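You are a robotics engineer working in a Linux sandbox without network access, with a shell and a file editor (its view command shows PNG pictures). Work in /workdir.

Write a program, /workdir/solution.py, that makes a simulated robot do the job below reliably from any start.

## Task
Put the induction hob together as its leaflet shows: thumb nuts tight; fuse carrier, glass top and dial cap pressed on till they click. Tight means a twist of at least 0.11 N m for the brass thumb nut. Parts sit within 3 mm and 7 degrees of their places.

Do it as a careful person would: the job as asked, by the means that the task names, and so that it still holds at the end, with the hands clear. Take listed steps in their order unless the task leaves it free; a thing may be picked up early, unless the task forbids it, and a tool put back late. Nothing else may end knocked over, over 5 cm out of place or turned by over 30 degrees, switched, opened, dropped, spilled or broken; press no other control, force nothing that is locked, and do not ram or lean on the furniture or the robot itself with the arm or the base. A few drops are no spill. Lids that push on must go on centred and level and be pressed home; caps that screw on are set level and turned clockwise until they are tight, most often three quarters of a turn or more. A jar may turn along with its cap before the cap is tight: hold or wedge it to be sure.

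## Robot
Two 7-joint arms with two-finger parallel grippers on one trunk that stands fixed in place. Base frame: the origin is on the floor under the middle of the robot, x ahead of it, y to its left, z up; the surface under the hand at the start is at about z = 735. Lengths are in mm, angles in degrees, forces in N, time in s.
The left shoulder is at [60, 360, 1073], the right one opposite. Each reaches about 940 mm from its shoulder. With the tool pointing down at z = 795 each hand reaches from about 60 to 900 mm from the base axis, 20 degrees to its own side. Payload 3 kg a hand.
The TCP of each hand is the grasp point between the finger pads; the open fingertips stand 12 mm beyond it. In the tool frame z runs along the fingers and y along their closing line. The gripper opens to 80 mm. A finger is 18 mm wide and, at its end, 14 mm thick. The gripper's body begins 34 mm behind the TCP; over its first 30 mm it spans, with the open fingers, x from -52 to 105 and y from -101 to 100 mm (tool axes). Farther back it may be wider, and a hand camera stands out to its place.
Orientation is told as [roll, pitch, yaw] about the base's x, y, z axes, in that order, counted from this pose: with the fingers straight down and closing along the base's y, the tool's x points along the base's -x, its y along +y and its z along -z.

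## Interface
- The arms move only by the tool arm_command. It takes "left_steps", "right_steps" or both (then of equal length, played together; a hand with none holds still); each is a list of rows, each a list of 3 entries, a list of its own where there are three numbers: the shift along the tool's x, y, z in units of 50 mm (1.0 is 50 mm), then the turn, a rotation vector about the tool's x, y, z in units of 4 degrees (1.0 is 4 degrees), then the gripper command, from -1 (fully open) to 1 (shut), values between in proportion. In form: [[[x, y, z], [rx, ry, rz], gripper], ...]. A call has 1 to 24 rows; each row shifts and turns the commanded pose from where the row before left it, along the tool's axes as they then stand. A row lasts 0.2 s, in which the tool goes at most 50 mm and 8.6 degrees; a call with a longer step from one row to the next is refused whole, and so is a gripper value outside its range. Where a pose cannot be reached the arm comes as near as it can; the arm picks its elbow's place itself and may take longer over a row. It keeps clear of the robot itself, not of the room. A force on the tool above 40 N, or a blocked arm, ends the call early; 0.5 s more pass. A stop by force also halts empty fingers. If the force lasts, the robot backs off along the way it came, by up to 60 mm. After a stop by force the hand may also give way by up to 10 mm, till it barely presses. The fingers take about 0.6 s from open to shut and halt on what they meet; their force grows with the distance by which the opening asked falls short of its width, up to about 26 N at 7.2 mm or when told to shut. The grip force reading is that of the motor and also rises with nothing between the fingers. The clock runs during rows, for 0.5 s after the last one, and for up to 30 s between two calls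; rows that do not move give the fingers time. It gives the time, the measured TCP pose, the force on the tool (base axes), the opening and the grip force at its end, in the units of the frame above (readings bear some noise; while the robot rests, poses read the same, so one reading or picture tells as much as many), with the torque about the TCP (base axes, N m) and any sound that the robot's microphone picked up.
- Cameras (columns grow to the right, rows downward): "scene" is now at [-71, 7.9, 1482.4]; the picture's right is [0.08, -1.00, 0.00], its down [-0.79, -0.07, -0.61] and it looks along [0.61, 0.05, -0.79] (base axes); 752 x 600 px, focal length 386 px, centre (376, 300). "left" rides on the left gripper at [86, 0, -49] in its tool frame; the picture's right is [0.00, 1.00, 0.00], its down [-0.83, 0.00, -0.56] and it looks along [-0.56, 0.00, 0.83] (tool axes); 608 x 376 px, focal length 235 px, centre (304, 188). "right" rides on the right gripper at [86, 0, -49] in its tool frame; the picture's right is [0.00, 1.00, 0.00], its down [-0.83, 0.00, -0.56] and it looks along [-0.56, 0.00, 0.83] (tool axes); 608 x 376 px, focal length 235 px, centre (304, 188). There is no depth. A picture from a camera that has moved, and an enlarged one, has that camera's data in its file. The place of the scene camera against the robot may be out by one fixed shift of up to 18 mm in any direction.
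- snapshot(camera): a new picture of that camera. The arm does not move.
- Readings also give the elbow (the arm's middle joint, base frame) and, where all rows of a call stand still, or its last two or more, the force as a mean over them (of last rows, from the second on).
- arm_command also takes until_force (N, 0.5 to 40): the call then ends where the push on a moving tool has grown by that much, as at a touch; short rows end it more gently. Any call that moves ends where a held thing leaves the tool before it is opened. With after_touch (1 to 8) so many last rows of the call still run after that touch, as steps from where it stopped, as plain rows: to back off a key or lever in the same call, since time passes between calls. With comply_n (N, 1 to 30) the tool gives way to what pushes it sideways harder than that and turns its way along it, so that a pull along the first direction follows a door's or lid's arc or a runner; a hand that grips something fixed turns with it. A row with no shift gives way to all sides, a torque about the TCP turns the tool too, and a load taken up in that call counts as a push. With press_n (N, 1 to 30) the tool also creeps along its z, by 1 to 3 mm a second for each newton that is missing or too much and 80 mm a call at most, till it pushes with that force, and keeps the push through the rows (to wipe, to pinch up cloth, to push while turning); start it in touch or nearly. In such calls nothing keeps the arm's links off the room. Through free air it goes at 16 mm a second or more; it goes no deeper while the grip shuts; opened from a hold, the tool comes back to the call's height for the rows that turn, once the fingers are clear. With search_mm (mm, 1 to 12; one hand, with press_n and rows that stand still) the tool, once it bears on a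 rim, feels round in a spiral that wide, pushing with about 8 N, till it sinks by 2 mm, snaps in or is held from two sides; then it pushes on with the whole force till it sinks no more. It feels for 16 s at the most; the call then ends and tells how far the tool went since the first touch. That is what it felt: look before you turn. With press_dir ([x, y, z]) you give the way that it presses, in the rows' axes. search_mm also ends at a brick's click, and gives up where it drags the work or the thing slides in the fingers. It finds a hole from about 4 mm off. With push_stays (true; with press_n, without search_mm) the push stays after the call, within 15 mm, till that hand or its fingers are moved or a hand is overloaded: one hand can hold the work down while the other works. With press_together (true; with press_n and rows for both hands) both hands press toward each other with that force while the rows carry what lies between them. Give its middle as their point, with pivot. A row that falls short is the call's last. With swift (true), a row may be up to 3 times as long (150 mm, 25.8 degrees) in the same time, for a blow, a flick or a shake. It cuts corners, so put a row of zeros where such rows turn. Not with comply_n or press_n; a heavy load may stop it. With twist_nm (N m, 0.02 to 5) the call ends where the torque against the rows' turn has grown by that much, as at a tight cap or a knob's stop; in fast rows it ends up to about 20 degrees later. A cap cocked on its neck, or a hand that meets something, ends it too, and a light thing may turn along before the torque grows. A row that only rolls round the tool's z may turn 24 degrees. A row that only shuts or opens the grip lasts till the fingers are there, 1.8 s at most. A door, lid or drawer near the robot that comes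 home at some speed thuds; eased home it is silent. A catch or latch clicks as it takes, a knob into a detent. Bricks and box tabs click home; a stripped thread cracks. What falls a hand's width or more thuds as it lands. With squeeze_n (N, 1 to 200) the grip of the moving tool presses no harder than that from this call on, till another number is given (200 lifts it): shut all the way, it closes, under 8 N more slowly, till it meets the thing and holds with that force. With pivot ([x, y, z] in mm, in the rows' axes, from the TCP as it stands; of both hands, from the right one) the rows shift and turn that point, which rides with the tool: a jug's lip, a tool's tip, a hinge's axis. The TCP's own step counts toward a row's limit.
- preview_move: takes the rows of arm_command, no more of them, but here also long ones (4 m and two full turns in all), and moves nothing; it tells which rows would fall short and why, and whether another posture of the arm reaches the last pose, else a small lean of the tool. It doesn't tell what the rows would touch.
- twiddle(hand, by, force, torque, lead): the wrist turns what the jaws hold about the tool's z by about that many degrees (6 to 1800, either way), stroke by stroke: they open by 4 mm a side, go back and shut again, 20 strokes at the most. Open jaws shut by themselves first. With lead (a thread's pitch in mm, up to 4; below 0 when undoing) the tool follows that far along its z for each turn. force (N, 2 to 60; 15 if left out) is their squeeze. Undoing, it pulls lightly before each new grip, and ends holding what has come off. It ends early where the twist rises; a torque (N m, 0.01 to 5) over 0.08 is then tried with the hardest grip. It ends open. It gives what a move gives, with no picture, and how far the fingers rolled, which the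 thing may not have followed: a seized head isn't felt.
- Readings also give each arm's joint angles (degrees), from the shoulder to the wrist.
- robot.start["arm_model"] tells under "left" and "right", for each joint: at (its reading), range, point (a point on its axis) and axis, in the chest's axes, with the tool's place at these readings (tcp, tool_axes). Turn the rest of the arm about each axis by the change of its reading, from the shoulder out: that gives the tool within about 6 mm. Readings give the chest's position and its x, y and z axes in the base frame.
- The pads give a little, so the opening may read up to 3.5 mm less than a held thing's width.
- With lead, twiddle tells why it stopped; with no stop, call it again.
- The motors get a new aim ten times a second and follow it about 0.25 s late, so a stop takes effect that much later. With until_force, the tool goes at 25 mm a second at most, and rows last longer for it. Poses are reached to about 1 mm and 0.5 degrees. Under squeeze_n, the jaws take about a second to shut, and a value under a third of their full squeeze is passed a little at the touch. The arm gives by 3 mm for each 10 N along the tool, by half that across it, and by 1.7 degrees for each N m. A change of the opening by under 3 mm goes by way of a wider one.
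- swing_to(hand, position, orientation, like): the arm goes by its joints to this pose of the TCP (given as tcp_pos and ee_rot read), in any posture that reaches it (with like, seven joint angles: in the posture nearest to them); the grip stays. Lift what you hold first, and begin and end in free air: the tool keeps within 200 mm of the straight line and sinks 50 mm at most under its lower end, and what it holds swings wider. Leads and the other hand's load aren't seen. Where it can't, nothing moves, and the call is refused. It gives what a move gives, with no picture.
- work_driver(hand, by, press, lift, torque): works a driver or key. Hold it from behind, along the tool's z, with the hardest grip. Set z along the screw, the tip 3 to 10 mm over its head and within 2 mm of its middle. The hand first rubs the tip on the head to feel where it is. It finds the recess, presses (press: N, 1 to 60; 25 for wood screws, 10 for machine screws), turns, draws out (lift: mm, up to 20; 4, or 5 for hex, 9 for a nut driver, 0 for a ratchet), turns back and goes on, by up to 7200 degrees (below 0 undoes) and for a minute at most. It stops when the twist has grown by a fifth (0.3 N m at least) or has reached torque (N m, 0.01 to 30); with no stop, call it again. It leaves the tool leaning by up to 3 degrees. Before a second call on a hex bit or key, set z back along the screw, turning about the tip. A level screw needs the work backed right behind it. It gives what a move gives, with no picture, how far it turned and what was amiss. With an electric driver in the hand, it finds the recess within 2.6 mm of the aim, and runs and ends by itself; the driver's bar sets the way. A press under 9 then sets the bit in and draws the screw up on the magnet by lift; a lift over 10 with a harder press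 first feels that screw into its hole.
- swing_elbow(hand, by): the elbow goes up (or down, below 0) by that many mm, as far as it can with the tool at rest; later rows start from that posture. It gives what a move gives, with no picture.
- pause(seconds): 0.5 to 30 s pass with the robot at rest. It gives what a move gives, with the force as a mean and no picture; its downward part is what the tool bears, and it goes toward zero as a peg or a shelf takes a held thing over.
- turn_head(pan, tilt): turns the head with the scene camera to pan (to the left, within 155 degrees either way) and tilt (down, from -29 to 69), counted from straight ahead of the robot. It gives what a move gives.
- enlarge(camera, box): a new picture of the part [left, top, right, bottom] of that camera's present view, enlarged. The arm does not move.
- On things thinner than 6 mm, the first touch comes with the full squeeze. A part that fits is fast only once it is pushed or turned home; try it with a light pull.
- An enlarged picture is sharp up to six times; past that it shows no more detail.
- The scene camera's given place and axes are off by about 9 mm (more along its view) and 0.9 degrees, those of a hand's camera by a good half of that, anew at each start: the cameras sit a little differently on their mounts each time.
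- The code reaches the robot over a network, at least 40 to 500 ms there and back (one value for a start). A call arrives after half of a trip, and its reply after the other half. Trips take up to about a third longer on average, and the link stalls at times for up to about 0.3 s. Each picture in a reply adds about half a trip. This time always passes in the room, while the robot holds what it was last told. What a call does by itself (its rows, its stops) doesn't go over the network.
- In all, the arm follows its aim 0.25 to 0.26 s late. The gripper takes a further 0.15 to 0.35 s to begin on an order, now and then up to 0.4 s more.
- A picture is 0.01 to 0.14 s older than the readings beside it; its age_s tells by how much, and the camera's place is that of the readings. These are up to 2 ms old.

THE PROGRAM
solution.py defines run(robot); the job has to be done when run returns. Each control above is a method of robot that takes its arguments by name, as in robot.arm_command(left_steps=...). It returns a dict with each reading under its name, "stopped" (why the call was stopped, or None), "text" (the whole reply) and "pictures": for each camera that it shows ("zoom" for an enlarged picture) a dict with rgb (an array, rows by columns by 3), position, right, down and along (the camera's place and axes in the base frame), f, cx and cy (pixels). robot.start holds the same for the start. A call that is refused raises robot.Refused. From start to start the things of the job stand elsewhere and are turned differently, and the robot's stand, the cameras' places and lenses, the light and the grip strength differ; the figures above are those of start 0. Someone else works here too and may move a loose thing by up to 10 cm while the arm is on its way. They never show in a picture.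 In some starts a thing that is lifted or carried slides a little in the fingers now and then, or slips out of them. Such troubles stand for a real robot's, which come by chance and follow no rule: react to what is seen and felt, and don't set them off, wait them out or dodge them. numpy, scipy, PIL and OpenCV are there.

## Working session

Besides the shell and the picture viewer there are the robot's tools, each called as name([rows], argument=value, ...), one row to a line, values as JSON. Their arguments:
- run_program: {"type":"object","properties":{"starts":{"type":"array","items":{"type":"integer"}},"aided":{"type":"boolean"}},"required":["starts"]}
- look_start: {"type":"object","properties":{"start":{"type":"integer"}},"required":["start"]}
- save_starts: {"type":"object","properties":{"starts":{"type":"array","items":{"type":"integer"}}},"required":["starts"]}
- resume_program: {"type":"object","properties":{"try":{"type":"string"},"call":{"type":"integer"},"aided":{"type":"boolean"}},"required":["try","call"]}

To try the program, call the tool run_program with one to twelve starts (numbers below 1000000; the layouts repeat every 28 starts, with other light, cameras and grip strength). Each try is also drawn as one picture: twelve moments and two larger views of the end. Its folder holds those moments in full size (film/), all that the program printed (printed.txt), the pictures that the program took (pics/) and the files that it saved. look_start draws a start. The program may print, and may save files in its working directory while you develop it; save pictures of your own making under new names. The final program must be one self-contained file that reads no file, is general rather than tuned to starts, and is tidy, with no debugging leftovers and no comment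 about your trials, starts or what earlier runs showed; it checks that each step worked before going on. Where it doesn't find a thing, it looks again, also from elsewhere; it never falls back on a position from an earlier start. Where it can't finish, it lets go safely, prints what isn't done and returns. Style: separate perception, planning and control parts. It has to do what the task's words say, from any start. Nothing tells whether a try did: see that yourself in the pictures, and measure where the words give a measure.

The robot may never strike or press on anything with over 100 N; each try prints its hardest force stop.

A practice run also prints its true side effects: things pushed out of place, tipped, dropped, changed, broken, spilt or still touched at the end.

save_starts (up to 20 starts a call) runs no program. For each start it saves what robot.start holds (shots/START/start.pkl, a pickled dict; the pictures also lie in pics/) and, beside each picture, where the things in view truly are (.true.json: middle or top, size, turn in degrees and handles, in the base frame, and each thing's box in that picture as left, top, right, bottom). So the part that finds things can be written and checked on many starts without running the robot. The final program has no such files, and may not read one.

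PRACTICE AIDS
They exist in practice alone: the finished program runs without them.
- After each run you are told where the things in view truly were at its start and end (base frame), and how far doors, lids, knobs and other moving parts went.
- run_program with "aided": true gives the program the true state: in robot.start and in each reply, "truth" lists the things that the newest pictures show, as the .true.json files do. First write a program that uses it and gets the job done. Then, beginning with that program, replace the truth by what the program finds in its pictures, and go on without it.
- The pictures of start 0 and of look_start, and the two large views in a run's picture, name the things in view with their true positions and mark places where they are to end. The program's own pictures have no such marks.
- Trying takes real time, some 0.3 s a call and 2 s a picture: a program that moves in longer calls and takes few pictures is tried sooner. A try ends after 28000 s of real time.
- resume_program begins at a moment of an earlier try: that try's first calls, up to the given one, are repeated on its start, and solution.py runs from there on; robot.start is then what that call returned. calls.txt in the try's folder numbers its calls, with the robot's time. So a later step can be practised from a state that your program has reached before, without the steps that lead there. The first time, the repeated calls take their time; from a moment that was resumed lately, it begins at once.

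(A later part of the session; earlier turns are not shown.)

```bash
cd /workdir && cat src/l_look.py src/c_parts.py
```

```text
# ======================================================================================
# Control: looking with the hands' cameras
# ======================================================================================

class Crew:
    """The two hands and what they know. One hand works at a time, while the other waits aside."""
    TABLE_HEIGHT, TALLEST = 735.0, 280.0

    def __init__(self, robot):
        self.link = Link(robot)
        self.hands = [Hand(self.link, side) for side in ("left", "right")]
        self.reaches = [hand.reach for hand in self.hands]
        self.scene = Scene(find_table([Picture(robot.start["pictures"]["scene"], Mount())], self.TABLE_HEIGHT))
        self.scene.bodies += [Body("column", pose_of(reach.shoulder - 360 * UP)) for reach in self.reaches]
        self.surveyed = False
        self._relief = None, None

    def relief(self, *without):
        bodies = self.scene.without(*without, *(hand.load for hand in self.hands if hand.load))
        state = [self.surveyed, self.scene.table, *(np.round(b.pose[:3] * (100, 100, 100, 2)).tobytes() for b in bodies)]
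        if state != self._relief[0]:
            self._relief = state, Relief(self.scene.table, bodies, 0 if self.surveyed else self.TALLEST)
        return self._relief[1]

    def park(self, hand):
        sign = hand.reach.sign
        aside = hand.reach.from_polar((550, -12 * sign, self.TABLE_HEIGHT + 600, 0, 0, 33 * sign))
        if distance(hand.tool, aside) > 40:
            hand.asked = 80.0
            hand.travel(aside, self.relief())
        if hand.wound:
            with contextlib.suppress(Trouble):
                hand.swing(aside, hand.reach.solve(aside), self.relief())

    def use(self, reach):
        """The hand of that arm, once the other one is out of its way."""
        for hand in self.hands:
            if hand.reach is not reach:
                self.park(hand)
        hand = self.hands[self.reaches.index(reach)]
        if hand.wound and not hand.load:
            self.park(hand)
        return hand

    def view(self, point, far, hands=None, **options):
        """Brings the hand that can do it best to look at a point; None if neither can."""
        for _ in range(3):
            plans = [(plan_view(hand.reach, point, far, self.relief(), hand.tool, **options), hand) for hand in hands or self.hands]
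            plans = [(plan.cost + hand.reach.span(point) / 400, plan.tool, hand) for plan, hand in plans if plan]
            if not plans:
                break
            _, tool, hand = min(plans, key=lambda plan: plan[0])
            self.use(hand.reach).asked = 80.0
            try:
                hand.travel(tool, self.relief())
                return hand
            except Trouble:
                hand.reach.barred.append(tool)
        return None


class Finder:
    """Looks for the things that are missing or have been moved."""

    def __init__(self, crew):
        self.crew, self.scene = crew, crew.scene

    def overview(self, **options):
        """Pictures of the whole table from high above."""
        crew, points, pictures = self.crew, [], []
        for point in self.scene.table.grid(330):
            reach = min(crew.reaches, key=lambda arm: arm.span(point))
            point = point - max(0.0, reach.span(point) - 800) * unit((point - reach.shoulder) * (1, 1, 0))
            if all(np.linalg.norm(point - other) > 130 for _, other in points):
                points.append((crew.reaches.index(reach), point))
        for side, point in sorted(points, key=lambda item: (item[0], item[1][0])):
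            hand = crew.view(point, 400, [crew.hands[side]], **options)
            if hand:
                pictures.append(hand.snapshot())
        return pictures

    def search(self, pictures):
        """Adds the missing parts that the pictures show, with a close look at the small and the doubtful ones."""
        scene = self.scene
        evidences = [Evidence(picture, scene.table) for picture in pictures]
        merits = recognise(scene.missing(), evidences, scene.bodies, scene.floor, least=0.2)
        sure = [body for body in merits if merits[body] > 0.55 and body.shape.radius > 38]
        scene.bodies += sure
        spots = [body.centre for body in merits if body not in sure]
        spots += [apply(body.pose, (x, 0, 16)) for body in scene.bodies if body.kind == "rack" for x in (0, -55, 55)]
        inspected = []
        for spot in (spots + odd_spots(evidences, scene.table, scene.bodies))[:22]:
            if scene.missing() and not scene.explains(spot) and all(np.linalg.norm(spot - other) > 25 for other in inspected):
                inspected.append(spot)
                scene.bodies += self.inspect(spot, scene.missing(), scene.bodies)

    def inspect(self, spot, kinds, known, far=190, about=60, sought=None, again=True):
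        """The things of these kinds that a close look at a spot shows; one at the picture's edge gets a look of its own.

        A thing that is sought after it was lost may lie in any way.
        """
        hand = self.crew.view(spot, far)
        if hand is None:
            return []
        picture, floor = hand.pictures(spot[None], about)[-1], functools.partial(self.scene.floor, body=sought)
        ways = tumbles if sought and sought.shape.radius < 80 else attitudes
        found = recognise(kinds, [Evidence(picture, self.scene.table)], known, floor, ways, 0.35)
        whole = [body for body in found if picture.shows(body.cloud).mean() > (0.9 if again else 0.6)]
        for body in found:
            if again and body not in whole:
                others = self.inspect(body.centre, [body.kind], known + whole, far, about, sought, False)
                whole += [other for other in others if np.linalg.norm(other.centre - body.centre) < body.shape.radius + 10]
        return whole

    def confirm(self, body, pictures):
        """Fits a thing at rest anew, before it is touched."""
        scene = self.scene
        if tipped(body.pose) and scene.refit(body, pictures, LYING, least=0.75):
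            return
        if not scene.refit(body, pictures, scene.belief(body), (6, 3, 1.5, 0.7, 0.4), 0.58, scene.variants(body)):
            raise Lost(body)
        if scene.ground(body):
            scene.refit(body, pictures, NUDGED)

    def follow(self, carrier, pictures):
        """Fits the base, or the glass on it, anew if the pictures show it; it may have been nudged."""
        scene, before = self.scene, carrier.pose
        borne, pose = scene.trial(carrier, before, pictures, NUDGED)
        if borne > 0.7 and distance(pose, before) < 0.8:
            scene.move(carrier, pose)
        elif borne:
            starts = [shifted(before, 12 * heading(angle)) for angle in range(0, 360, 90) if borne < 0.55]
            if not scene.refit(carrier, pictures, NUDGED, (10, 5, 2.5, 1.2, 0.5), max(borne - 0.02, 0.42), starts):
                if borne < 0.5:
                    raise Lost(scene.first("base"))
                scene.move(carrier, pose)

    def find_again(self, body, near):
        """Looks for a thing, with all that rides on it, in ever wider circles."""
        scene, kind = self.scene, body.kind
        scene.parents.pop(body, None)
        under = [scene.first("glass")] if kind == "base" and scene.floor(near, body) > scene.table.z + 40 else []
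        known, large = scene.without(body, *under), body.shape.radius > 100
        if len(scene.family(body)) > 1:
            kind, SHAPES["assembly"] = "assembly", scene.whole(body)

        def looks():
            middle = np.array([*near[:2], scene.floor(near, body) + 10])
            yield middle, 340 if large else 240, 200
            yield from ((middle + 85 * heading(a), 300 if large else 210, 110) for a in (45, 135, 225, 315))
            evidences = [Evidence(picture, scene.table) for picture in self.overview()]
            likely = recognise([kind], evidences, known, functools.partial(scene.floor, body=body), least=0.2)
            spots = [other.centre for other in likely] + odd_spots(evidences, scene.table, known)
            yield from ((spot, 190 + body.shape.radius, 60 + body.shape.radius) for spot in spots[:10])

        for spot, far, about in looks():
            found = self.inspect(spot, [kind], known, far, about, body)
            if found:
                scene.move(body, found[0].pose)
                scene.ground(body)
                return
        raise Trouble(f"the {body.kind} is not to be found")


class Survey:
    """Finds the table and everything on it, and calibrates the hands' cameras on the way."""

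    def __init__(self, crew):
        self.crew, self.pictures = crew, []

    def run(self):
        crew, scene = self.crew, self.crew.scene
        for hand in crew.hands:
            picture = hand.snapshot()
            calibrate_on_fingers(hand.enlarge(picture, picture.screens[0].cloud))
        self.pictures = Finder(crew).overview(lowest=scene.table.z + crew.TALLEST + 45)
        scene.table = find_table(self.pictures, scene.table.z, scene.table)
        evidences = [Evidence(picture, scene.table) for picture in self.pictures]
        for kind, height in (("glass", SHAPES["rest"].high[2]), ("base", 0)):
            found = recognise([kind], evidences, scene.bodies, lambda _: scene.table.z + height, least=0.15)
            if not found:
                raise Trouble(f"the {kind} is not to be seen")
            scene.bodies += found
        for evidence in evidences:
            evidence.explain(scene.bodies)
        leaflet = find_leaflet(evidences, scene.table)
        if leaflet:
            fit({leaflet: LYING}, self.pictures, scene.bodies, (6, 3, 1.5))
            scene.bodies.append(leaflet)
        crew.surveyed = True
        self.calibrate()
        scene.bodies.append(Body("rest", raised(scene.first("glass").pose, -SHAPES["rest"].high[2])))
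        scene.bodies += recognise(["coil", "main board", "key board", "rack"], evidences, scene.bodies, scene.floor)
        Finder(crew).search(self.pictures[:len(evidences)])

    def calibrate(self):
        """Each hand looks at the glass from several sides; that fixes its camera's mount and the table's height."""
        crew, scene = self.crew, self.crew.scene
        glass, base = scene.first("glass"), scene.first("base")
        for hand in crew.hands:
            for facing, far, along, slant in ((90, 290, 0, 14), (0, 200, 60, 0), (0, 270, 0, 42), (-90, 290, -60, 28), (-150, 220, 0, 0)):
                if crew.view(apply(glass.pose, (along, 0, 30)), far, [hand], facing=-hand.reach.sign * facing, slant=slant):
                    self.pictures.append(hand.snapshot())
        calibrate_on_glass(glass, base, self.pictures, scene.bodies, [hand.mount for hand in crew.hands])
        scene.table.pose[2, 3] = glass.pose[2, 3] - SHAPES["rest"].high[2]


@dataclass(frozen=True)
class Handle:
    """Where a thing can be gripped: the middle, the heights of the fingertips and of its top, and its width."""
    x: float
    y: float
    tips: float
    top: float
    width: float
    closing: float = None  # bearing of the closing line; None where it is round
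    short: float = 0.0  # how far above its seat the thing has to be let go


HANDLES = {
    "base": [Handle(*(np.array([45, -35]) + 46.7 * heading(a)[:2]), 8.2, 19, 2.6, a) for a in (142, 132, 152, 122, 162)],
    "guide": [Handle(0, 7, 10, 27, 4, 90), Handle(0, 7, 10, 27, 72, 0), Handle(0, 7, 16, 27, 4, 90),
              Handle(-29, 7, 10, 27, 4, 90), Handle(29, 7, 10, 27, 4, 90)],
    "rotor": [Handle(0, 0, 9.3, 16, 30)],
    "bracket": [Handle(0, 0, 2, 12, 34, 90), Handle(0, 0, 5.2, 12, 34)],
    "main board": [Handle(-13, -13.75, 10.5, 23.2, 17.5, 90)],
    "fuse": [Handle(0, 0, 9, 19, 30, 0), Handle(0, 0, 9, 19, 12, 90), Handle(0, 0, 14.4, 19, 30, 0)],
    "sink": [Handle(0, 0, 22, 28, 34, 90, 3.0), Handle(0, 0, 12, 28, 56, 0), Handle(0, 0, 12, 28, 34, 90)],
    "grille": [Handle(0, 0, 8, 24, 3.8, 0), Handle(0, 0, 15, 24, 3.8, 0), Handle(0, -14, 8, 24, 3.8, 0), Handle(0, 14, 8, 24, 3.8, 0)],
    "inlet": [Handle(0, 0, 5, 20, 23, 90), Handle(0, -6, 5, 20, 33.2, 0), Handle(0, 0, 14.4, 20, 23, 90),
              Handle(0, -3.5, 14.4, 20, 33.2, 0)],
    "coil": [Handle(0, 0, 9.3, 17, 34)],
    "sensor": [Handle(0, 0, 10, 16.4, 22)],
    "nut": [Handle(0, 0, 2.5, 12, 18, None, 3.0)],
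    "key board": [Handle(0, -8, 3.5, 13, 16, 0)],
    "display": [Handle(0, 0, 8, 18, 19.6, 0), Handle(0, 0, 14.4, 18, 37.6, 90, 3.5), Handle(0, 0, 14.4, 18, 19.6, 0)],
    "glass": [Handle(0, 0, 31, 31, 0)],
    "cap": [Handle(0, 0, 4, 16.2, 32.4)]}


@dataclass(frozen=True, eq=False)
class Seat:
    """A part's place on its parent."""
    kind: str
    parent: str
    pose: np.ndarray
    entry: float  # the height above that place at which the two first meet
    fastening: str = None  # "click" or "thread"

    @property
    def lean(self):
        """How far the tool may lean while it puts the part on."""
        return 10 if self.kind == "coil" else {"thread": 0, "click": 19}.get(self.fastening, 28)

    def poses(self, parent_pose):
        """All the poses in which the part sits right."""
        period = SYMMETRY.get(self.kind, 360)
        angles = (0,) if period == 360 else (0, 180) if period == 180 else range(0, 360, 30)
        return [parent_pose @ self.pose @ flat_pose(0, 0, 0, angle) for angle in angles]

    def nearest(self, parent_pose, pose):
        """Of the poses in which the part sits right, the one nearest to the given pose."""
        place, period = parent_pose @ self.pose, SYMMETRY.get(self.kind, 360)
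        yaw = yaw_of(inverse(place) @ pose)
        return place @ flat_pose(0, 0, 0, yaw if period < 90 else yaw - wrap(yaw, period))


LEAFLET = [Seat("guide", "base", pose_of((-68, 7.7, 7)), 9.5),
           Seat("rotor", "base", pose_of((45, -35, 8.5)), 13.5),
           Seat("bracket", "base", pose_of((45, -35, 25.5)), 8),
           Seat("main board", "base", pose_of((-50, 63, 12)), 7.3),
           Seat("fuse", "main board", pose_of((-40, 22, 2)), 7, "click"),
           Seat("sink", "main board", pose_of((36, -12, -4)), 6),
           Seat("grille", "base", pose_of((-144.5, -55.2, 12)), 32),
           Seat("inlet", "base", pose_of((70, 100.1, 15.6)), 28.4),
           Seat("coil", "base", pose_of((*COIL_AT, 38)), 14),
           Seat("sensor", "coil", pose_of((0, 0, 8)), 9),
           *(Seat("nut", "base", pose_of((*stud, 42)), 10, "thread") for stud in STUDS),
           Seat("key board", "base", pose_of((121, 0, 44)), 8),
           Seat("display", "key board", pose_of((0, 30, -3.8)), 5.8),
           Seat("glass", "base", pose_of((0, 0, 37.3)), 16, "click"),
           Seat("cap", "glass", pose_of((121, -42, 31.1)), 10, "click")]
TIGHT = 0.11  # N m


def attitudes(kind):
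    """The ways in which a part may stand; those on a row of pegs may also lean to either side."""
    axis, angle = {"sink": ("x", 20), "display": ("y", 31)}.get(kind, (None, 0))
    return [np.eye(3)] + ([turn(axis, angle)] if axis else [])


def attitude_of(up):
    """The least rotation that makes this direction of a thing point up."""
    axis = np.cross(up, UP)
    return from_rotvec((unit(axis) if axis.any() else heading(0)) * np.arctan2(np.linalg.norm(axis), up[2]))


def twins(kind, up):
    """The directions of a part that look like this one when they point up."""
    return [up, up * (-1, -1, 1)] if kind in SYMMETRY else [up]


@functools.lru_cache(maxsize=None)
def balanced(kind):
    """The corners of a part, counted from the middle of its bulk."""
    shape = SHAPES[kind]
    grid = np.stack(np.meshgrid(*map(spaced, shape.low, shape.high, [1.5] * 3)), -1).reshape(-1, 3)
    return np.vstack([solid.corners for solid in shape.bulk]) - grid[shape.gap(grid) < 0.4].mean(0)


def steadiness(kind, up, way):
    """How far a part at rest may be leant that way, and still fall back."""
    heights = balanced(kind) @ unit(up)
    foot = balanced(kind)[heights < heights.min() + 0.3]
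    return float(np.degrees(np.arctan2((foot @ way).max(), -heights.min())))


@functools.lru_cache(maxsize=None)
def tumbles(kind):
    """All attitudes in which a part can come to rest after a fall; round ones lie with their x axis level."""
    found = attitudes(kind)
    for plane in ConvexHull(balanced(kind)).equations:
        up = -plane[:3].round(3)
        if min(steadiness(kind, up, heading(angle) @ attitude_of(up)) for angle in range(0, 360, 15)) > 5:
            if SYMMETRY.get(kind, 360) < 90:
                up = np.array([0, np.hypot(*up[:2]), up[2]])
            same = twins(kind, up) + (twins(kind, -up) if kind in ("nut", "grille") else [])
            if all(other[2] @ twin < 0.97 for other in found for twin in same):
                found.append(attitude_of(up))
    return found


def resting_ups(kind):
    """Each direction of a part that can point up while it lies at rest."""
    return sorted({tuple(twin.round(2)) for attitude in tumbles(kind) for twin in twins(kind, attitude[2])})


def nearest_up(kind, pose):
    return max(resting_ups(kind), key=lambda up: pose[2, :3] @ up)


def tipped(pose):
    return tilt_of(pose) > 40


def lookalikes(kind):
    """The changes of pose after which a part looks much the same."""
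    if kind == "sink":
        return [pose_of((pitch, 0, 0)) for pitch in (-7.7, 7.7)]
    return [flat_pose(0, 0, 0, angle) for angle in {"inlet": [180], "guide": [180], "coil": range(60, 360, 60)}.get(kind, [])]
```

```bash
cd /workdir && cat src/k_hand.py src/n_pair.py
```

```text
# ======================================================================================
# Control: one hand's moves, grips and pictures
# ======================================================================================

class Trouble(Exception):
    """A step did not go as planned."""


class NoWay(Trouble):
    """No move could be planned."""


class Lost(Trouble):
    """A thing is not where it was thought to be; it is to be looked for near a pose."""

    def __init__(self, body, near=None):
        super().__init__(f"the {body.kind} is not where it was")
        self.body, self.near = body, apply(body.pose if near is None else near, body.shape.centre)


class Link:
    """Passes calls to the robot, and keeps its newest readings and the sounds that it heard."""

    def __init__(self, robot):
        self.robot, self.readings, self.sounds = robot, robot.start, []

    def call(self, name, **arguments):
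        try:
            reply = getattr(self.robot, name)(**arguments)
        except self.robot.Refused as refusal:
            raise Trouble(f"{name} was refused: {refusal}") from refusal
        if "left_tcp_pos" in reply:
            self.readings = reply
        self.sounds += [line for line in reply["text"].splitlines() if line.startswith("heard")]
        return reply

    def clicked(self):
        return any("click" in sound or "snap" in sound for sound in self.sounds)


def fell_short(reply):
    return "out of reach" in reply["text"]


def halted(reply):
    return bool(reply["stopped"]) or "leant on" in reply["text"]


class Hand:
    def __init__(self, link, side):
        self.link, self.side = link, side
        start = link.robot.start
        self.reach = Reach(side, start["arm_model"][side], start["chest position"])
        self.mount, self.biases = Mount(), []  # how far the tool's reading lies from where each picture puts the tool
        self.asked = 80.0
        self.load = self.grip = self.hold = None  # the body held, the grip on it, and its pose in the tool's frame

    def reading(self, name):
        return np.array(self.link.readings[f"{self.side}_{name}"], float)

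    @property
    def tool(self):
        rotation = Rotation.from_euler("xyz", self.reading("ee_rot"), degrees=True).as_matrix()
        return pose_of(self.reading("tcp_pos"), rotation @ TOOL_DOWN)

    @property
    def wound(self):
        """Whether the upper arm has twisted round into a posture from which little can be reached."""
        return abs(self.reading("joint angles")[2]) > 90

    @property
    def opening(self):
        return float(self.reading("gripper_width"))

    def height_over(self, goal):
        """How far the load is above a pose."""
        return (self.tool @ self.hold - goal)[2, 3]

    def spans(self, width):
        """Whether the shut fingers have something of that width between them."""
        return max(0.6, width - 4.5) < self.opening < width + 3

    def row(self, shift=(0, 0, 0), rotvec=(0, 0, 0)):
        return [[float(v) / 50 for v in shift], [float(np.degrees(v)) / 4 for v in rotvec], 1 - self.asked / 40]

    def rows(self, path, step=48.0, count=1):
        """Rows that lead from the present pose through the path; count is the least number for each leg."""
        rows, last = [], self.tool
        for goal in path:
            pieces = max(distance(last, goal) / step, angle_between(last, goal) / min(8.4, step / 2))
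            pieces, start = max(count, int(np.ceil(pieces))), last
            for share in np.arange(1, pieces + 1) / pieces:
                pose = blend(start, goal, share)
                change = inverse(last) @ pose
                rows.append(self.row(change[:3, 3], to_rotvec(change[:3, :3])))
                last = pose
        return rows

    def play(self, rows, **options):
        """Plays the rows, up to the first call that ends early, and gives the last reply."""
        for first in range(0, len(rows), 24):
            reply = self.link.call("arm_command", **{f"{self.side}_steps": rows[first:first + 24]}, **options)
            self.check_load()
            if halted(reply) or fell_short(reply):
                break
        return reply

    def check_load(self):
        if self.load and self.opening < max(0.6, self.grip.handle.width / 4):
            body, self.load = self.load, None
            raise Lost(body, self.tool @ self.hold)

    def fail(self, goal, why):
        """Gives a goal up; it is not planned for again, unless an empty arm only has to be unwound."""
        if self.load or not self.wound:
            self.reach.barred.append(goal)
        raise Trouble(f"the {self.side} hand {why}")

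    def move(self, *path, step=48.0):
        """Moves through free air."""
        reply = self.play(self.rows(path, step))
        if halted(reply) or (fell_short(reply) and distance(self.tool, path[-1]) > 2):
            self.fail(path[-1], "does not get to its goal")

    def feel(self, goal, step, force):
        """Moves till it meets that force; whether it did."""
        reply = self.play(self.rows([goal], step), until_force=force)
        if "leant on" in reply["text"] or (fell_short(reply) and distance(self.tool, goal) > 2):
            self.fail(goal, "does not get to its goal")
        return bool(reply["stopped"])

    def push(self, force, **options):
        """Presses straight down with that force."""
        down = self.tool[:3, :3].T @ -UP
        return self.play([self.row()] * 6, press_n=force, press_dir=down.tolist(), **options)

    def jaws(self, opening, **options):
        self.asked = float(np.clip(opening, 0, 80))
        self.play([self.row()], **options)

    def descend(self, goal, fine=0.3):
        """Comes down on the goal in steps, each of which corrects the last, and ends in line with it."""
        for height in (9, 3, 1.2, 0.5, 0):
            aim = raised(goal, height)
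            if self.tool[2, 3] > aim[2, 3] or height == 0:
                here = raised(self.tool, aim[2, 3] - self.tool[2, 3])
                self.move(blend(here, aim, 0.7 if distance(here, aim) < 1 else 1.0), step=20)
                if height < 2 and np.linalg.norm((self.tool - goal)[:2, 3]) < fine and angle_between(self.tool, goal) < fine:
                    return

    def rise(self, height, step=48.0):
        """Goes straight up, as far as the arm can."""
        self.play(self.rows([raised(self.tool, height)], step))

    def travel(self, goal, relief, points=None, level=False):
        """Goes to the goal over everything in between; points are those of the load, in the tool's frame."""
        own = [hand_points(round(opening))[::2] for opening in (self.opening, self.asked)]
        points = np.vstack(own if points is None else [*own, points])
        route = plan_route(self.reach, self.tool, self.reading("joint angles"), goal, points, relief, level)
        if route is None or (level and not route[2]):
            self.fail(goal, "finds no way to its goal")
        path, posture, smooth = route
        step, over = 30.0 if self.load else 48.0, path[max(0, len(path) - 2)]
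        if halted(self.play(self.rows(path[:-1] or path if smooth else path[:1], step))):
            self.fail(goal, "was stopped on its way")
        if distance(self.tool, over) > 12 or angle_between(self.tool, over) > 4:
            self.reach.barred.append(goal)
            if level:
                raise Trouble(f"the {self.side} arm can't keep its load level")
            self.swing(over, posture, relief)
            self.reach.barred.pop()
        if distance(self.tool, goal) > 4 or angle_between(self.tool, goal) > 2:
            self.move(goal, step=step)

    def swing(self, goal, posture, relief):
        """Goes by the joints, high above the table, where rows can't follow."""
        high = relief.table.z + 370
        over = raised(goal, max(0.0, high - goal[2, 3]))
        self.rise(max(0.0, high - self.tool[2, 3]))
        angles = Rotation.from_matrix(over[:3, :3] @ TOOL_DOWN).as_euler("xyz", degrees=True)
        self.link.call("swing_to", hand=self.side, position=over[:3, 3].tolist(), orientation=angles.tolist(),
                       like=(self.reach.solve(over) or posture).joints.tolist())
        self.check_load()

    def picture(self, data):
        picture, back = Picture(data, self.mount), inverse(CAMERA_IN_TOOL)
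        self.biases.append((self.tool - picture.stated @ back)[:3, 3])
        picture.stated = shifted(picture.stated, np.median(self.biases, axis=0))
        picture.screens = [Body("hand", picture.stated @ back, hand_shape(round(self.opening)))]
        return picture

    def snapshot(self):
        return self.picture(self.link.call("snapshot", camera=self.side)["pictures"][self.side])

    def enlarge(self, whole, points, most=5.0):
        """An enlarged picture of the part of the whole view that holds the points."""
        size = np.array(whole.rgb.shape[1::-1])
        pixels = np.clip(whole.project(points), 0, size)
        extent = np.ceil(size * np.clip(((np.ptp(pixels, axis=0) + 4) / size).max(), 1 / most, 1))
        corner = np.clip(np.round((pixels.min(0) + pixels.max(0) - extent) / 2), 0, size - extent)
        box_ = [int(v) for v in (*corner, *(corner + extent))]
        return self.picture(self.link.call("enlarge", camera=self.side, box=box_)["pictures"]["zoom"])

    def pictures(self, points, margin=8.0):
        """The whole view and, if the points take up little of it, an enlarged picture of them."""
        whole = self.snapshot()
        points = np.vstack([points + margin * heading(angle) for angle in range(0, 360, 90)])
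        extent = np.ptp(np.clip(whole.project(points), 0, whole.rgb.shape[1::-1]), axis=0)
        small = 0 < (extent / whole.rgb.shape[1::-1]).max() < 0.7
        return [whole, self.enlarge(whole, points)] if small else [whole]


class Pair:
    """Both hands, carrying the glass or the base between them by two of its corners."""
    SQUEEZES = {"glass": 22.0, "base": 28.0}
    GIVE = 0.15  # mm for each newton

    def __init__(self, crew, finder):
        self.crew, self.scene, self.finder = crew, crew.scene, finder
        self.hands, self.link = crew.hands, crew.link
        self.body = self.grips = None

    @property
    def squeeze(self):
        left, right = self.hands
        line = unit((right.tool[:3, 3] - left.tool[:3, 3]) * (1, 1, 0))
        return float((right.reading("force") - left.reading("force")) @ line / 2)

    @property
    def gap(self):
        return distance(*(hand.tool for hand in self.hands))

    @property
    def pushes(self):
        """The downward push of each hand; below zero while it bears a weight."""
        return [hand.reading("force")[2] for hand in self.hands]

    def move(self, goals, step=25.0, count=1, **options):
        count = max(count, *(len(hand.rows([goal], step)) for hand, goal in zip(self.hands, goals)))
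        rows = {f"{hand.side}_steps": hand.rows([goal], step, count) for hand, goal in zip(self.hands, goals)}
        return self.link.call("arm_command", **rows, **options)

    @staticmethod
    def spread(tools, by):
        line = unit((tools[1][:3, 3] - tools[0][:3, 3]) * (1, 1, 0))
        return shifted(tools[0], -by * line), shifted(tools[1], by * line)

    def pictures(self):
        return [hand.snapshot() for hand in self.hands]

    def take(self, body, goal):
        """Straddles two corners of a thing, so that it can be carried to the goal, and presses them together."""
        crew, self.body = self.crew, body
        starts = [shifted(body.pose, share * unit(goal[:3, 3] - body.pose[:3, 3])) for share in (0, 4, 8)]
        plan = next(filter(None, (plan_cradles(crew.reaches, body.kind, [start, goal], crew.relief(body)) for start in starts)), None)
        if plan is None:
            raise Trouble(f"the hands can't hold the {body.kind} on its way")
        for hand in self.hands:
            crew.park(hand)
        for hand, tool in zip(self.hands, self.spread([body.pose @ grip for grip in plan[1]], 6)):
            hand.asked = CRADLE_OPENING
            hand.travel(raised(tool, 70), crew.relief())
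        self.finder.confirm(body, self.pictures())
        wide = self.spread([body.pose @ grip for grip in plan[1]], 6)
        self.move([raised(tool, 32) for tool in wide])
        if self.move(wide, step=4, until_force=8)["stopped"]:
            raise Trouble(f"the fingers met something beside the {body.kind}")
        self.move([hand.tool for hand in self.hands], count=9, press_n=self.SQUEEZES[body.kind], press_together=True)
        self.grips = [inverse(body.pose) @ hand.tool for hand in self.hands]
        if self.squeeze < self.SQUEEZES[body.kind] / 2:
            raise Trouble(f"the hands did not close on the {body.kind}")

    def carry(self, pose, step=20.0):
        """Carries the load in a straight line, leg by leg; the gap between the hands is trimmed to keep the squeeze."""
        body, start = self.body, self.body.pose
        legs = int(max(distance(start, pose) / 40, angle_between(start, pose) / 8)) + 1
        for leg in range(1, legs + 1):
            self.scene.move(body, blend(start, pose, leg / legs))
            goals = [body.pose @ grip for grip in self.grips]
            gap = self.gap + 2 * self.GIVE * (self.squeeze - self.SQUEEZES[body.kind])
            reply = self.move(self.spread(goals, (gap - distance(*goals)) / 2), step)
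            if self.squeeze < 5:
                raise Lost(body)
            if halted(reply) or fell_short(reply):
                raise Trouble(f"the hands were stopped with the {body.kind}")

    def see_load(self, pictures):
        """Finds how the load sits between the hands."""
        if self.scene.refit(self.body, pictures, Belief((3, 3, 2, 1.5, 1.5, 1)), (4, 2, 1, 0.5)):
            self.grips = [inverse(self.body.pose) @ hand.tool for hand in self.hands]

    def bring(self, goal):
        """Lifts the load over what is in its way and holds it above the goal."""
        body, relief = self.body, self.crew.relief(self.body)
        under = np.vstack([body.shape.skin * (1, 1, 0)] + [apply(grip, hand_points(CRADLE_OPENING)[::3]) for grip in self.grips])
        way = [blend(body.pose, goal, share) for share in np.linspace(0, 1, 12)]
        height = max(pose[2, 3] - relief.headroom(apply(pose, under), 6) for pose in way) + 12
        height = max(height, body.pose[2, 3] + 12, goal[2, 3] + 12)
        self.carry(raised(body.pose, 10), 4)
        self.see_load(self.pictures())
        self.carry(raised(body.pose, height - body.pose[2, 3]), 10)
        self.carry(raised(goal, height - goal[2, 3]))

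    def lower(self, goal, begin, force):
        """Lowers the load from that height over the goal till the hands push with that force, it catches or it clicks."""
        self.link.sounds.clear()
        with contextlib.suppress(Trouble):
            for height in np.arange(begin, -8, -1.5):
                self.carry(raised(goal, height), 3)
                if sum(self.pushes) > force or max(self.pushes) > 14 or self.link.clicked():
                    return

    def release(self):
        """Draws the hands apart till they are clear of the load, and up."""
        wanted = self.gap + 12 * bool(self.grips)
        self.grips = None
        for _ in range(5):
            if self.gap < wanted - 1:
                self.move(self.spread([hand.tool for hand in self.hands], min(8.0, (wanted - self.gap) / 2 + 1)), step=4)
        for height, step in ((25, 8), (45, 25)):
            above = [raised(hand.tool, height) for hand in self.hands]
            if self.move(above, step)["stopped"]:
                self.move(above, step)

    def lay(self, body, goal):
        """Takes the glass or the base to another place."""
        self.take(body, goal)
        self.bring(goal)
        self.carry(raised(goal, 12), 10)
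        self.see_load(self.pictures())
        self.lower(goal, 3, -2)
        self.release()
        self.scene.move(body, goal)
        self.finder.confirm(body, self.pictures())

    def put_on(self, body, seat):
        """Puts the glass on the base and presses it home."""
        base = self.scene.first(seat.parent)
        self.take(body, seat.nearest(base.pose, body.pose))
        self.bring(base.pose @ seat.pose)
        for height in (seat.entry + 8, seat.entry + 2):
            self.carry(raised(base.pose @ seat.pose, height), 8)
            pictures = self.pictures()
            self.see_load(pictures)
            if not self.scene.refit(base, pictures, NUDGED):
                raise Lost(base)
        self.lower(base.pose @ seat.pose, seat.entry, 22)
        self.release()
        self.scene.refit(body, self.pictures(), Belief((2, 2, 4, 1.5, 1.5, 1)), (5, 2.5, 1, 0.5))
```

```bash
cd /workdir && cat src/f_reach.py; cat dev/prop.py dev/harness.py dev/t6.py dev/ed.py
```

```text
# ======================================================================================
# Planning: what the arms reach and what the hands would touch
# ======================================================================================

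CAMERA_IN_TOOL = pose_of((86, 0, -49), turn("y", -34.2) @ turn("z", 90))


@dataclass
class Posture:
    """An arm's joint angles for one pose of its tool, and how far they are from being strained."""
    joints: np.ndarray
    elbow: np.ndarray
    wrist: np.ndarray
    slack: float
    strain: float


class Reach:
    """Inverse kinematics of one arm, for postures with the elbow up."""
    UPPER, FORE, OFFSET, WRIST_SIDE, WRIST_BACK = 316.0, 384.0, 82.5, 88.0, 207.0

    def __init__(self, side, model, chest):
        self.sign = 1 if side == "right" else -1
        self.shoulder = np.add(chest, model["point"][0])
        self.limits = np.array(model["range"], float)
        self.barred = []  # poses that the arm has turned out not to reach

    def span(self, point):
        return float(np.linalg.norm((np.asarray(point) - self.shoulder)[:2]))

    def polar(self, tool, joints):
        """A pose as span, bearing, height, lean and twist: the terms in which the arm moves smoothly."""
        outward = bearing(tool[:3, 3] - self.shoulder)
        lean = lean_of(tool)
        about = outward - self.sign * joints[6]
        twist = about + wrap(yaw_of(lean.T @ tool[:3, :3] @ TOOL_DOWN) - about)
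        tip = turn("z", -outward) @ to_rotvec(lean)
        return np.array([self.span(tool[:3, 3]), outward, tool[2, 3], tip[0], tip[1], twist])

    def from_polar(self, polar):
        span, outward, z, *tip, twist = polar
        lean = from_rotvec(turn("z", outward) @ [*tip, 0])
        return pose_of((*(self.shoulder + span * heading(outward))[:2], z), lean @ turn("z", twist) @ TOOL_DOWN)

    def arc(self, start, start_joints, goal, goal_joints, level=False):
        """Poses round the shoulder, turning the way that the last joint allows; if level, a load does not tip."""
        a, b = self.polar(start, start_joints), self.polar(goal, goal_joints)
        count = int(max(distance(start, goal) / 42, (abs(b[5] - a[5]) + np.degrees(np.linalg.norm((b - a)[3:5]))) / 8))
        shares = np.linspace(0, 1, count + 2)[1:]
        poses = [self.from_polar(a + share * (b - a)) for share in shares]
        if level:
            twist = b[5] - a[5] + wrap(yaw_of(goal[:3, :3] @ start[:3, :3].T) - b[5] + a[5])
            poses = [pose_of(pose[:3, 3], turn("z", share * twist) @ start[:3, :3]) for pose, share in zip(poses, shares)]
        return poses

    def solve(self, tool):
        """The least strained posture that reaches the pose, or None."""
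        def dot(a, b):
            return (a * b).sum(-1)

        def swept(a, b, axis):
            return np.degrees(np.arctan2(dot(np.cross(a, b), axis), dot(a, b)))

        x, y, z = tool[:3, :3].T
        outward = tool[:3, 3] - self.shoulder
        roll = np.degrees(np.arctan2(outward @ y, -outward @ x)) + np.tile(np.arange(-120, 121, 6.0), 2)
        side = -np.outer(np.cos(np.radians(roll)), x) + np.outer(np.sin(np.radians(roll)), y)
        wrist = tool[:3, 3] - self.WRIST_BACK * z - self.WRIST_SIDE * side
        length = np.linalg.norm(self.shoulder - wrist, axis=1)
        home = (self.shoulder - wrist) / length[:, None]
        upper, fore = np.hypot(self.UPPER, self.OFFSET), np.hypot(self.FORE, self.OFFSET)
        kink_upper, kink_fore = np.arctan2(self.OFFSET, self.UPPER), np.arctan2(self.OFFSET, self.FORE)
        at_wrist = np.arccos(np.clip((length ** 2 + fore ** 2 - upper ** 2) / (2 * length * fore), -1, 1))
        at_elbow = np.arccos(np.clip((upper ** 2 + fore ** 2 - length ** 2) / (2 * upper * fore), -1, 1))
        share = np.cos(at_wrist + kink_fore) / np.maximum(np.hypot(dot(home, side), home @ z), 1e-6)
        branch = np.repeat([1, -1], len(roll) // 2)
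        bend = np.arctan2(-home @ z, -dot(home, side)) + branch * np.arccos(np.clip(share, -1, 1))
        back = -np.cos(bend)[:, None] * side - np.sin(bend)[:, None] * z
        hinge = unit(np.cross(home, back))
        elbow = wrist + fore * (np.cos(at_wrist)[:, None] * home + np.sin(at_wrist)[:, None] * np.cross(hinge, home))
        chord = unit(elbow - self.shoulder)
        arm = np.cos(kink_upper) * chord - np.sin(kink_upper) * np.cross(hinge, chord)
        ahead = np.where(dot(arm[:, :2], -home[:, :2]) >= 0, 1.0, -1.0)
        pan = np.arctan2(ahead * arm[:, 1], ahead * arm[:, 0])
        pitch_axis = np.stack([-np.sin(pan), np.cos(pan), 0 * pan], 1)
        joints = np.stack([
            self.sign * np.degrees(pan), ahead * np.degrees(np.arccos(arm[:, 2])),
            self.sign * swept(pitch_axis, hinge, arm), np.degrees(np.pi - at_elbow + kink_upper + kink_fore),
            self.sign * swept(hinge, np.cross(side, z), -back), wrap(90 - np.degrees(bend) - 70) + 70,
            wrap(self.sign * roll - self.limits[6].mean()) + self.limits[6].mean()], 1)
        slack = np.minimum(joints - self.limits[:, 0], self.limits[:, 1] - joints).min(1)
        slack = np.minimum(slack, upper + fore - length)
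        lifted = unit(elbow - wrist - dot(elbow - wrist, home)[:, None] * home)[:, 2]
        level = np.linalg.norm(home[:, :2], axis=1)
        swivel = np.degrees(np.arccos(np.clip(lifted / np.maximum(level, 0.3), -1, 1)))
        good = (np.abs(share) <= 1) & (slack > 0) & (swivel < 55) & (np.abs(joints[:, 4]) < 100)
        if not good.any():
            return None
        strain = np.where(good, swivel / 60 + np.abs(joints[:, 4]) / 200 + 3 * np.exp(-slack / 8), np.inf)
        best = strain.argmin()
        return Posture(joints[best], elbow[best], wrist[best], float(slack[best]), float(strain[best]))


def lean_of(tool):
    """The least rotation that takes a tool pointing straight down to this tool's direction."""
    axis = np.cross(-UP, tool[:3, 2])
    return from_rotvec(unit(axis) * np.arctan2(np.linalg.norm(axis), -tool[2, 2]))

exec(open('/workdir/dev/rp.py').read())
import sys,time
def test(run,state,kind,pairs):
    R=Run(run,state); sc=R.scene; body=[b for b in sc.bodies if b.kind==kind and b not in sc.parents][0]; known=sc.without(body); ims=[]
    T=[t for t in json.load(open(f'/workdir/runs/{run}/{state}'))['truth']]
    for ns in pairs:
        pics=[R.pic(n) for n in ns]; t0=time.time()
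        ev=[Evidence(p,sc.table,known) for p in pics]
        f=recognise_propped(kind,ev,known,sc.table)
        b=max(f,key=f.get,default=None)
        print(run,ns,'base',round(np.linalg.norm(pics[0].eye-pics[1].eye)),[round(v,2) for v in f.values()],b and (b.centre.round(1),round(tilt_of(b.pose)),round(yaw_of(b.pose))),round(time.time()-t0,1),'s')
        ims.append(np.hstack([cv2.resize(draw(p,[b] if b else [],known),(608,376)) for p in pics]))
    return ims
if __name__=='__main__' and len(sys.argv)>1:
    run,state,kind=sys.argv[1:4]; ims=test(run,state,kind,[tuple(map(int,a.split(','))) for a in sys.argv[4:]])
    cv2.imwrite('/workdir/tmp/o.png',np.vstack(ims[:2]))

import json, time, traceback
NAMES={'hob base':'base','hob fan rotor':'rotor','hob fan bracket':'bracket','air guide':'guide','hob main board':'main board','hob heat sink':'sink','mains inlet':'inlet','vent grille':'grille','hob coil':'coil','green key board':'key board','display module':'display','red fuse carrier':'fuse','brass thumb nut':'nut','hob glass top':'glass','hob dial cap':'cap','heat sensor':'sensor','hob parts rack':'rack','glass rest':'rest'}
def lines(o): return [l[:230] for l in o['text'].split('\n') if not l.startswith(('left_','right_','clock','chest','head','left joints','right joints','stopped','picture')) and l.strip()]
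def show(pose): return ' '.join(f'{v:.1f}' for v in np.r_[pose[:3,3],Rotation.from_matrix(pose[:3,:3]).as_euler('xyz',degrees=True)])
class DEV: seen={}; rec=None; n=0; truth=[]; clock=0; log=None; t0=time.process_time(); trials=[]; crew=None; job=None
def log(*a):
    DEV.log=DEV.log or open('log.txt','w'); print(f'[{DEV.n} {DEV.clock:.0f}s]',*a,file=DEV.log,flush=True)
def record(name,k,o):
    DEV.rec=DEV.rec or open('replies.jsonl','w')
    r={a:b for a,b in o.items() if a not in('pictures','truth')}; r['pictures']={c:{a:b for a,b in p.items() if a!='rgb'} for c,p in o.get('pictures',{}).items()}; r['n']=DEV.n
    print(json.dumps([name,k,r],default=lambda v:np.asarray(v).tolist()),file=DEV.rec,flush=True)
_recognise=recognise
def recognise(wanted,*a,**k):
    r=_recognise(wanted,*a,**k); log('  recognise',wanted[0] if len(wanted)==1 else '',len(a[0]),'views:',', '.join(f'{b.kind} {m:.2f} @{b.centre[0]:.0f},{b.centre[1]:.0f}' for b,m in r.items())); return r
_call=Link.call
def _logged(self,name,**k):
    DEV.n+=1
    if DEV.clock>2500: raise RuntimeError('TIME CAP')
    try: o=_call(self,name,**k)
    except Trouble as t: log('  refused',t); raise
    DEV.clock=o.get('clock',DEV.clock)
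    if o.get('truth'):
        DEV.truth=o['truth']
        for t in o['truth']: DEV.seen[(t['name'],tuple(t['centre']))]=t
    record(name,k,o)
    if name not in('snapshot','enlarge'):
        opts={a:b for a,b in k.items() if 'steps' not in a and a not in('like','orientation','position','hand')}; L=[l for l in lines(o) if 'ran' not in l[:5]]
        sides=[s for s in('left','right') if s+'_steps' in k or k.get('hand')==s]; st=o['stopped'] or ''
        if 'changed by as much' in st: st='TOUCH'
        if opts or L or st or name!='arm_command' or len(sides)>1: log('  .',name[:5],*opts.items(),*[f"{s[0]} z {o[s+'_tcp_pos'][2]} F {o[s+'_force']} w {o[s+'_gripper_width']}" for s in sides],st[:230],*L,*([f"T {o[sides[0]+'_wrist_torque'][2]}"] if name=='twiddle' or 'twist_nm' in k else []))
    return o
Link.call=_logged
def overlay(pic,body,others):
    im=((pic.rgb[...,::-1]/255.)**.7*255).astype('uint8'); m=EdgeMatch(body,pic,others,1.0)
    if len(m.pixels):
        for q,o in zip(m.pixels,m.misses(.7)[1]>.14): cv2.circle(im,(int(q[0]*16),int(q[1]*16)),10,(255,255,0) if o else (255,0,255),-1,cv2.LINE_AA,4)
    return im
_trial=Scene.trial
def _logtrial(self,body,pose,pictures,*a,**k):
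    r=_trial(self,body,pose,pictures,*a,**k); DEV.trials.append((r,pictures)); return r
Scene.trial=_logtrial
def _fitlog(tag,scene,body,pose,extra):
    if not DEV.trials: return
    pictures=DEV.trials[0][1]; ims=[overlay(p,Body(body.kind,pose),[b for b in scene.bodies if b is not body]) for p in pictures[-2:]]
    cv2.imwrite(f'f{DEV.n:04d}_{body.kind[:5].replace(" ","")}.jpg',np.hstack([cv2.resize(i,(608,376)) for i in ims]),[1,80])
    T=[r[0] for r,_ in DEV.trials]; log('  '+tag,body.kind,'/'.join(f'{v:.2f}' for v in T) if len(T)<5 else f'{T[0]:.2f}/{T[1]:.2f}/..{len(T)}../{max(T):.2f}',extra); DEV.trials=[]
_refit=Scene.refit
def _logrefit(self,body,pictures,*a,**k):
    before=body.pose; DEV.trials=[]; ok=_refit(self,body,pictures,*a,**k); pose=body.pose if ok else max(DEV.trials,key=lambda t:t[0][0])[0][1]
    _fitlog('fit' if ok else 'FIT-FAIL',self,body,pose,'d '+show(inverse(before)@pose)); return ok
Scene.refit=_logrefit
_see=Handler.see_load
def _logsee(self,hand,*a):
    before=hand.hold; DEV.trials=[]; body=hand.load
    try: return _see(self,hand,*a)
    finally: _fitlog('held',self.scene,body,body.pose,'d '+show(pose_of((hand.hold-before)[:3,3],hand.hold[:3,:3]@before[:3,:3].T))+f' w {hand.opening}')
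Handler.see_load=_logsee
def traced(cls,name,before=None,after=None):
    f=getattr(cls,name); static=isinstance(cls.__dict__[name],staticmethod)
    def g(*a,**k):
        if before: log(name,before(*a))
        r=f(*a,**k)
        if after: log(name,'->',after(r,*a))
        return r
    setattr(cls,name,staticmethod(g) if static else g)
traced(Handler,'grasp',lambda s,h,b,g,o:f'{b.kind} {h.side} lean {g.lean} skew {g.skew} handle {g.handle.width} open {o:.0f} {truth_vs(b)}')
traced(Handler,'set_down',lambda s,h,g:f'{h.load.kind} {show(g)}')
traced(Handler,'lower',None,lambda r,s,h,seat,goal:f'{r} {h.height_over(goal):.1f} of {seat.entry} xy {np.round((h.tool@h.hold-goal)[:2,3],1)}')
traced(Handler,'resists',None,lambda r,h,g:f'{r} z {h.tool[2,3]:.1f}')
traced(Handler,'set_upright',lambda s,b:f'{b.kind} {show(b.pose)}')
traced(Pair,'take',lambda s,b,g:f'PAIR {b.kind} {show(b.pose)} to {show(g)}')
traced(Handler,'error',None,lambda r,s,b,seat,*h:f'{b.kind} {r[0]:.1f} mm {r[1]:.1f} deg {truth_vs(b)}')
traced(Handler,'press',lambda s,b,f,*a:f'{b.kind} {f}')
traced(Finder,'find_again',lambda s,b,n:f'{b.kind} {n.round()}',lambda r,s,b,n:f'{show(b.pose)} {truth_vs(b)}')
_init=Trouble.__init__
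def _loginit(self,*a):
    _init(self,*a); log('TROUBLE',*a,'@',' '.join(f'{f.name}:{f.lineno}' for f in traceback.extract_stack()[-7:-1] if f.name not in('g','__init__')))
Trouble.__init__=_loginit
def truth_vs(body):
    T=[t for t in DEV.truth if NAMES.get(t['name'])==body.kind]
    if not T: return ''
    t=min(T,key=lambda t:np.linalg.norm(np.subtract(t['centre'],body.centre))); return f"vs truth {np.round(body.centre-t['centre'],1)} yaw {wrap(yaw_of(body.pose)-t['yaw'],SYMMETRY.get(body.kind,360) or 1):.1f} tilt {t['tilt']}"
def save_state(crew,name,job=None):
    sc=crew.scene; json.dump(dict(n=DEV.n,table=[sc.table.pose.tolist(),sc.table.half.tolist()],bodies=[(b.kind,b.pose.tolist(),sc.bodies.index(sc.parents[b]) if b in sc.parents else None) for b in sc.bodies],truth=list(DEV.seen.values()),
      parts=[(LEAFLET.index(s),sc.bodies.index(b)) for s,b in job.parts.items()] if job else [],start={k:crew.link.robot.start[k] for k in('arm_model','chest position')},
      hands=[(h.mount.offset.tolist(),np.median(h.biases,axis=0).tolist(),h.asked,h.mount.table) for h in crew.hands]),open(f's_{name}.json','w'),default=lambda v:np.asarray(v).tolist()); log('STATE',name)
def load_state(robot,path):
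    d=json.load(open(path)); crew=Crew.__new__(Crew); robot.start.update(d['start']) if 'arm_model' not in robot.start else None
    crew.link=Link(robot); crew.hands=[Hand(crew.link,s) for s in('left','right')]; crew.reaches=[h.reach for h in crew.hands]; crew._relief=None,None
    crew.scene=sc=Scene(Table(*map(np.array,d['table']))); sc.bodies=[Body(k,np.array(p)) for k,p,_ in d['bodies']]
    sc.parents={b:sc.bodies[r[2]] for b,r in zip(sc.bodies,d['bodies']) if r[2] is not None}; crew.surveyed=True; DEV.n=d['n']
    for h,(m,b,a,t) in zip(crew.hands,d['hands']): h.mount.offset,h.biases,h.asked,h.mount.table=np.array(m),[np.array(b)]*30,a,None if t is None else np.array(t,np.float32)
    job=Job(crew); job.parts={LEAFLET[s]:sc.bodies[b] for s,b in d['parts']}; return crew,job

traced(Job,'shift_glass',lambda s,x:f'{x}')
traced(Job,'clear_away',lambda s,b:f'{b.kind} {apply(inverse(s.rest.pose),b.centre).round()}')
traced(Job,'clear_round_glass',None,lambda r,s:(save_state(s.crew,'clear',s),s.scene.missing())[1])
traced(Job,'raise_base',None,lambda r,s:save_state(s.crew,'base',s))
traced(Job,'lower_base',None,lambda r,s:save_state(s.crew,'stand',s))
traced(Job,'close',None,lambda r,s,seat:save_state(s.crew,'glass',s))
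traced(Job,'mount',None,lambda r,s,seat:save_state(s.crew,f'{LEAFLET.index(seat):02d}{seat.kind[:4]}',s))
def run(robot):
    crew=Crew(robot); record('start',{},robot.start)
    try:
        Survey(crew).run(); sc=crew.scene; save_state(crew,'survey')
        log('missing',sc.missing(),'table',sc.table.z,sc.first('base').pose[2,3],[show(h.mount.offset) for h in crew.hands],'cpu',time.process_time()-DEV.t0)
        job=Job(crew); job.TRIES=3; skip=set(); und=job.undone; job.undone=lambda:[s for s in und() if s not in skip]
        while True:
            try: job.run(); break
            except Trouble:
                step=job.next_step(); log('GIVE UP',step[0].__name__,step[1:] and step[1].kind); job.back_off(); job.empty_hands()
                if step[0]==job.mount: skip.add(step[1])
                elif step[0]==job.clear_round_glass and job.shifts: job.shifts=[]
                else: break
        for h in crew.hands: crew.park(h)
        log('END undone',[s.kind for s in und()])
    except Exception: log(traceback.format_exc()[-900:])
    log('cpu',time.process_time()-DEV.t0)
import re
def sub(f,a,b,n=1):
    p='/workdir/src/'+f.replace('.py','')+'.py' if '/' not in f else '/workdir/'+f
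    s=open(p).read(); assert s.count(a)>=1,(f,a); open(p,'w').write(s.replace(a,b) if n==0 else s.replace(a,b,n))
def put(f,name,new):
    """replace def/class `name` (with its decorators; 'Class.method' for methods) by new text"""
    import ast
    p='/workdir/src/'+f.replace('.py','')+'.py'; s=open(p).read(); body=ast.parse(s).body
    for part in name.split('.'):
        node=next(x for x in body if getattr(x,'name',None)==part); body=node.body
    a=min([node.lineno]+[d.lineno for d in node.decorator_list])-1; L=s.split('\n'); b=node.end_lineno
    if not new:
        while b<len(L) and not L[b].strip(): b+=1
    open(p,'w').write('\n'.join(L[:a]+(new.strip('\n').split('\n') if new else [])+L[b:]))
```

```bash
cd /workdir && grep -nE "END|TROUBLE|GIVE|Error|PAIR" runs/025_start40/log.txt | cut -c1-260 | tail -20; cat dev/rp.py; cat dry.sh
```

```text
37:[117 211s] TROUBLE the inlet is not where it was @ clear_away:2845 put_aside:2366 set_down:2479 confirm:2233
86:[205 344s] TROUBLE the rotor is not where it was @ seat:2484 fetch:2346 take:2410 grasp:2426
357:[725 1420s] take PAIR base 496.3 42.0 793.8 -0.0 -0.1 -136.6 to 683.4 343.6 735.0 0.0 0.0 -136.7
377:[748 1457s] TROUBLE the hands were stopped with the base @ run:3081 run:2798 lower_base:2941 lay:2728 carry:2684
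383:[755 1466s] take PAIR base 683.4 343.6 747.0 0.0 0.0 -136.7 to 741.1 -192.4 735.0 0.0 0.0 -136.7
385:[762 1489s] TROUBLE the base is not where it was @ lower_base:2941 lay:2726 take:2662 confirm:2233
399:TypeError: can't multiply sequence by non-int of type 'numpy.bool'
exec(open('/workdir/dev/core.py').read())
def records(run):
    files=sorted(glob.glob(f'/workdir/runs/{run}/pics/*.png'),key=lambda f:int(os.path.basename(f).split('_')[0])); first=[f for f in files if os.path.basename(f).startswith('000_')]; files=[f for f in files if f not in first]; out=[]
    for line in open(f'/workdir/runs/{run}/replies.jsonl'):
        try: name,k,r=json.loads(line)
        except Exception: break
        for c,p in r['pictures'].items():
            if name=='start': p['file']=f'/workdir/runs/{run}/pics/000_{c}.png'
            elif files: p['file']=files.pop(0)
        out.append((name,k,r))
    return out
def withrgb(p): return dict(p,rgb=cv2.imread(p['file'])[...,::-1].copy())
class Run:
    def __init__(self,run,state='s_survey.json'):
        self.R=records(run); self.start=self.R[0][2]; self.mounts={c:Mount() for c in('left','right','scene')}; self.shots=[]; rd=self.start; f=f'/workdir/runs/{run}/{state}'
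        for n,(name,k,r) in enumerate(self.R):
            n=r.get('n',n)
            if 'left_tcp_pos' in r: rd=r
            if name in('snapshot','enlarge') and 'file' in list(r['pictures'].values())[0]: self.shots.append((n,name,k['camera'],list(r['pictures'].values())[0],rd))
        if os.path.exists(f):
            self.state=d=json.load(open(f)); self.scene=sc=Scene(Table(*map(np.array,d['table']))); sc.bodies=[Body(k,np.array(p)) for k,p,_ in d['bodies']]
            sc.parents={b:sc.bodies[r[2]] for b,r in zip(sc.bodies,d['bodies']) if r[2] is not None}
            for c,h in zip(('left','right'),d['hands']): self.mounts[c].offset=np.array(h[0]); self.mounts[c].bias=np.array(h[1])*(int(run[:3])>23)
            self.truth=d['truth']
        self.reaches=[Reach(s,self.start['arm_model'][s],self.start['chest position']) for s in('left','right')] if 'arm_model' in self.start else None
    def pic(self,n):
        _,name,c,p,rd=next(s for s in self.shots if s[0]==n); q=Picture(withrgb(p),self.mounts[c]); q.n=n; q.cam=c; q.stated=shifted(q.stated,getattr(self.mounts[c],'bias',0*UP))
        if c!='scene': q.screens=[Body('hand',q.stated@inverse(CAMERA_IN_TOOL),hand_shape(round(rd[c+'_gripper_width'])))]
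        return q
    def snaps(self): return [s[0] for s in self.shots if s[1]=='snapshot']
    def zooms(self): return [s[0] for s in self.shots if s[1]=='enlarge']
    def true(self,kind): return [t for t in self.truth if NAMES.get(t['name'])==kind]
def draw(pic,bodies,others=None):
    im=gam(pic.rgb[...,::-1],.7).copy()
    for b in bodies:
        m=EdgeMatch(b,pic,bodies if others is None else others,1.0)
        if len(m.pixels):
            for q,o in zip(m.pixels,m.misses(.7)[1]>.14): cv2.circle(im,(int(q[0]*16),int(q[1]*16)),9,(255,255,0) if o else (255,0,255),-1,cv2.LINE_AA,4)
    cv2.putText(im,str(getattr(pic,'n','')),(4,16),0,.55,(0,255,255),1); return im
#!/bin/sh
export MALLOC_TRIM_THRESHOLD_=500000000 MALLOC_MMAP_THRESHOLD_=500000000 OMP_NUM_THREADS=1
cd /workdir; echo "$@" | xargs -P2 -n1 python3 dev/dry.py | cut -c1-${W:-400}
```

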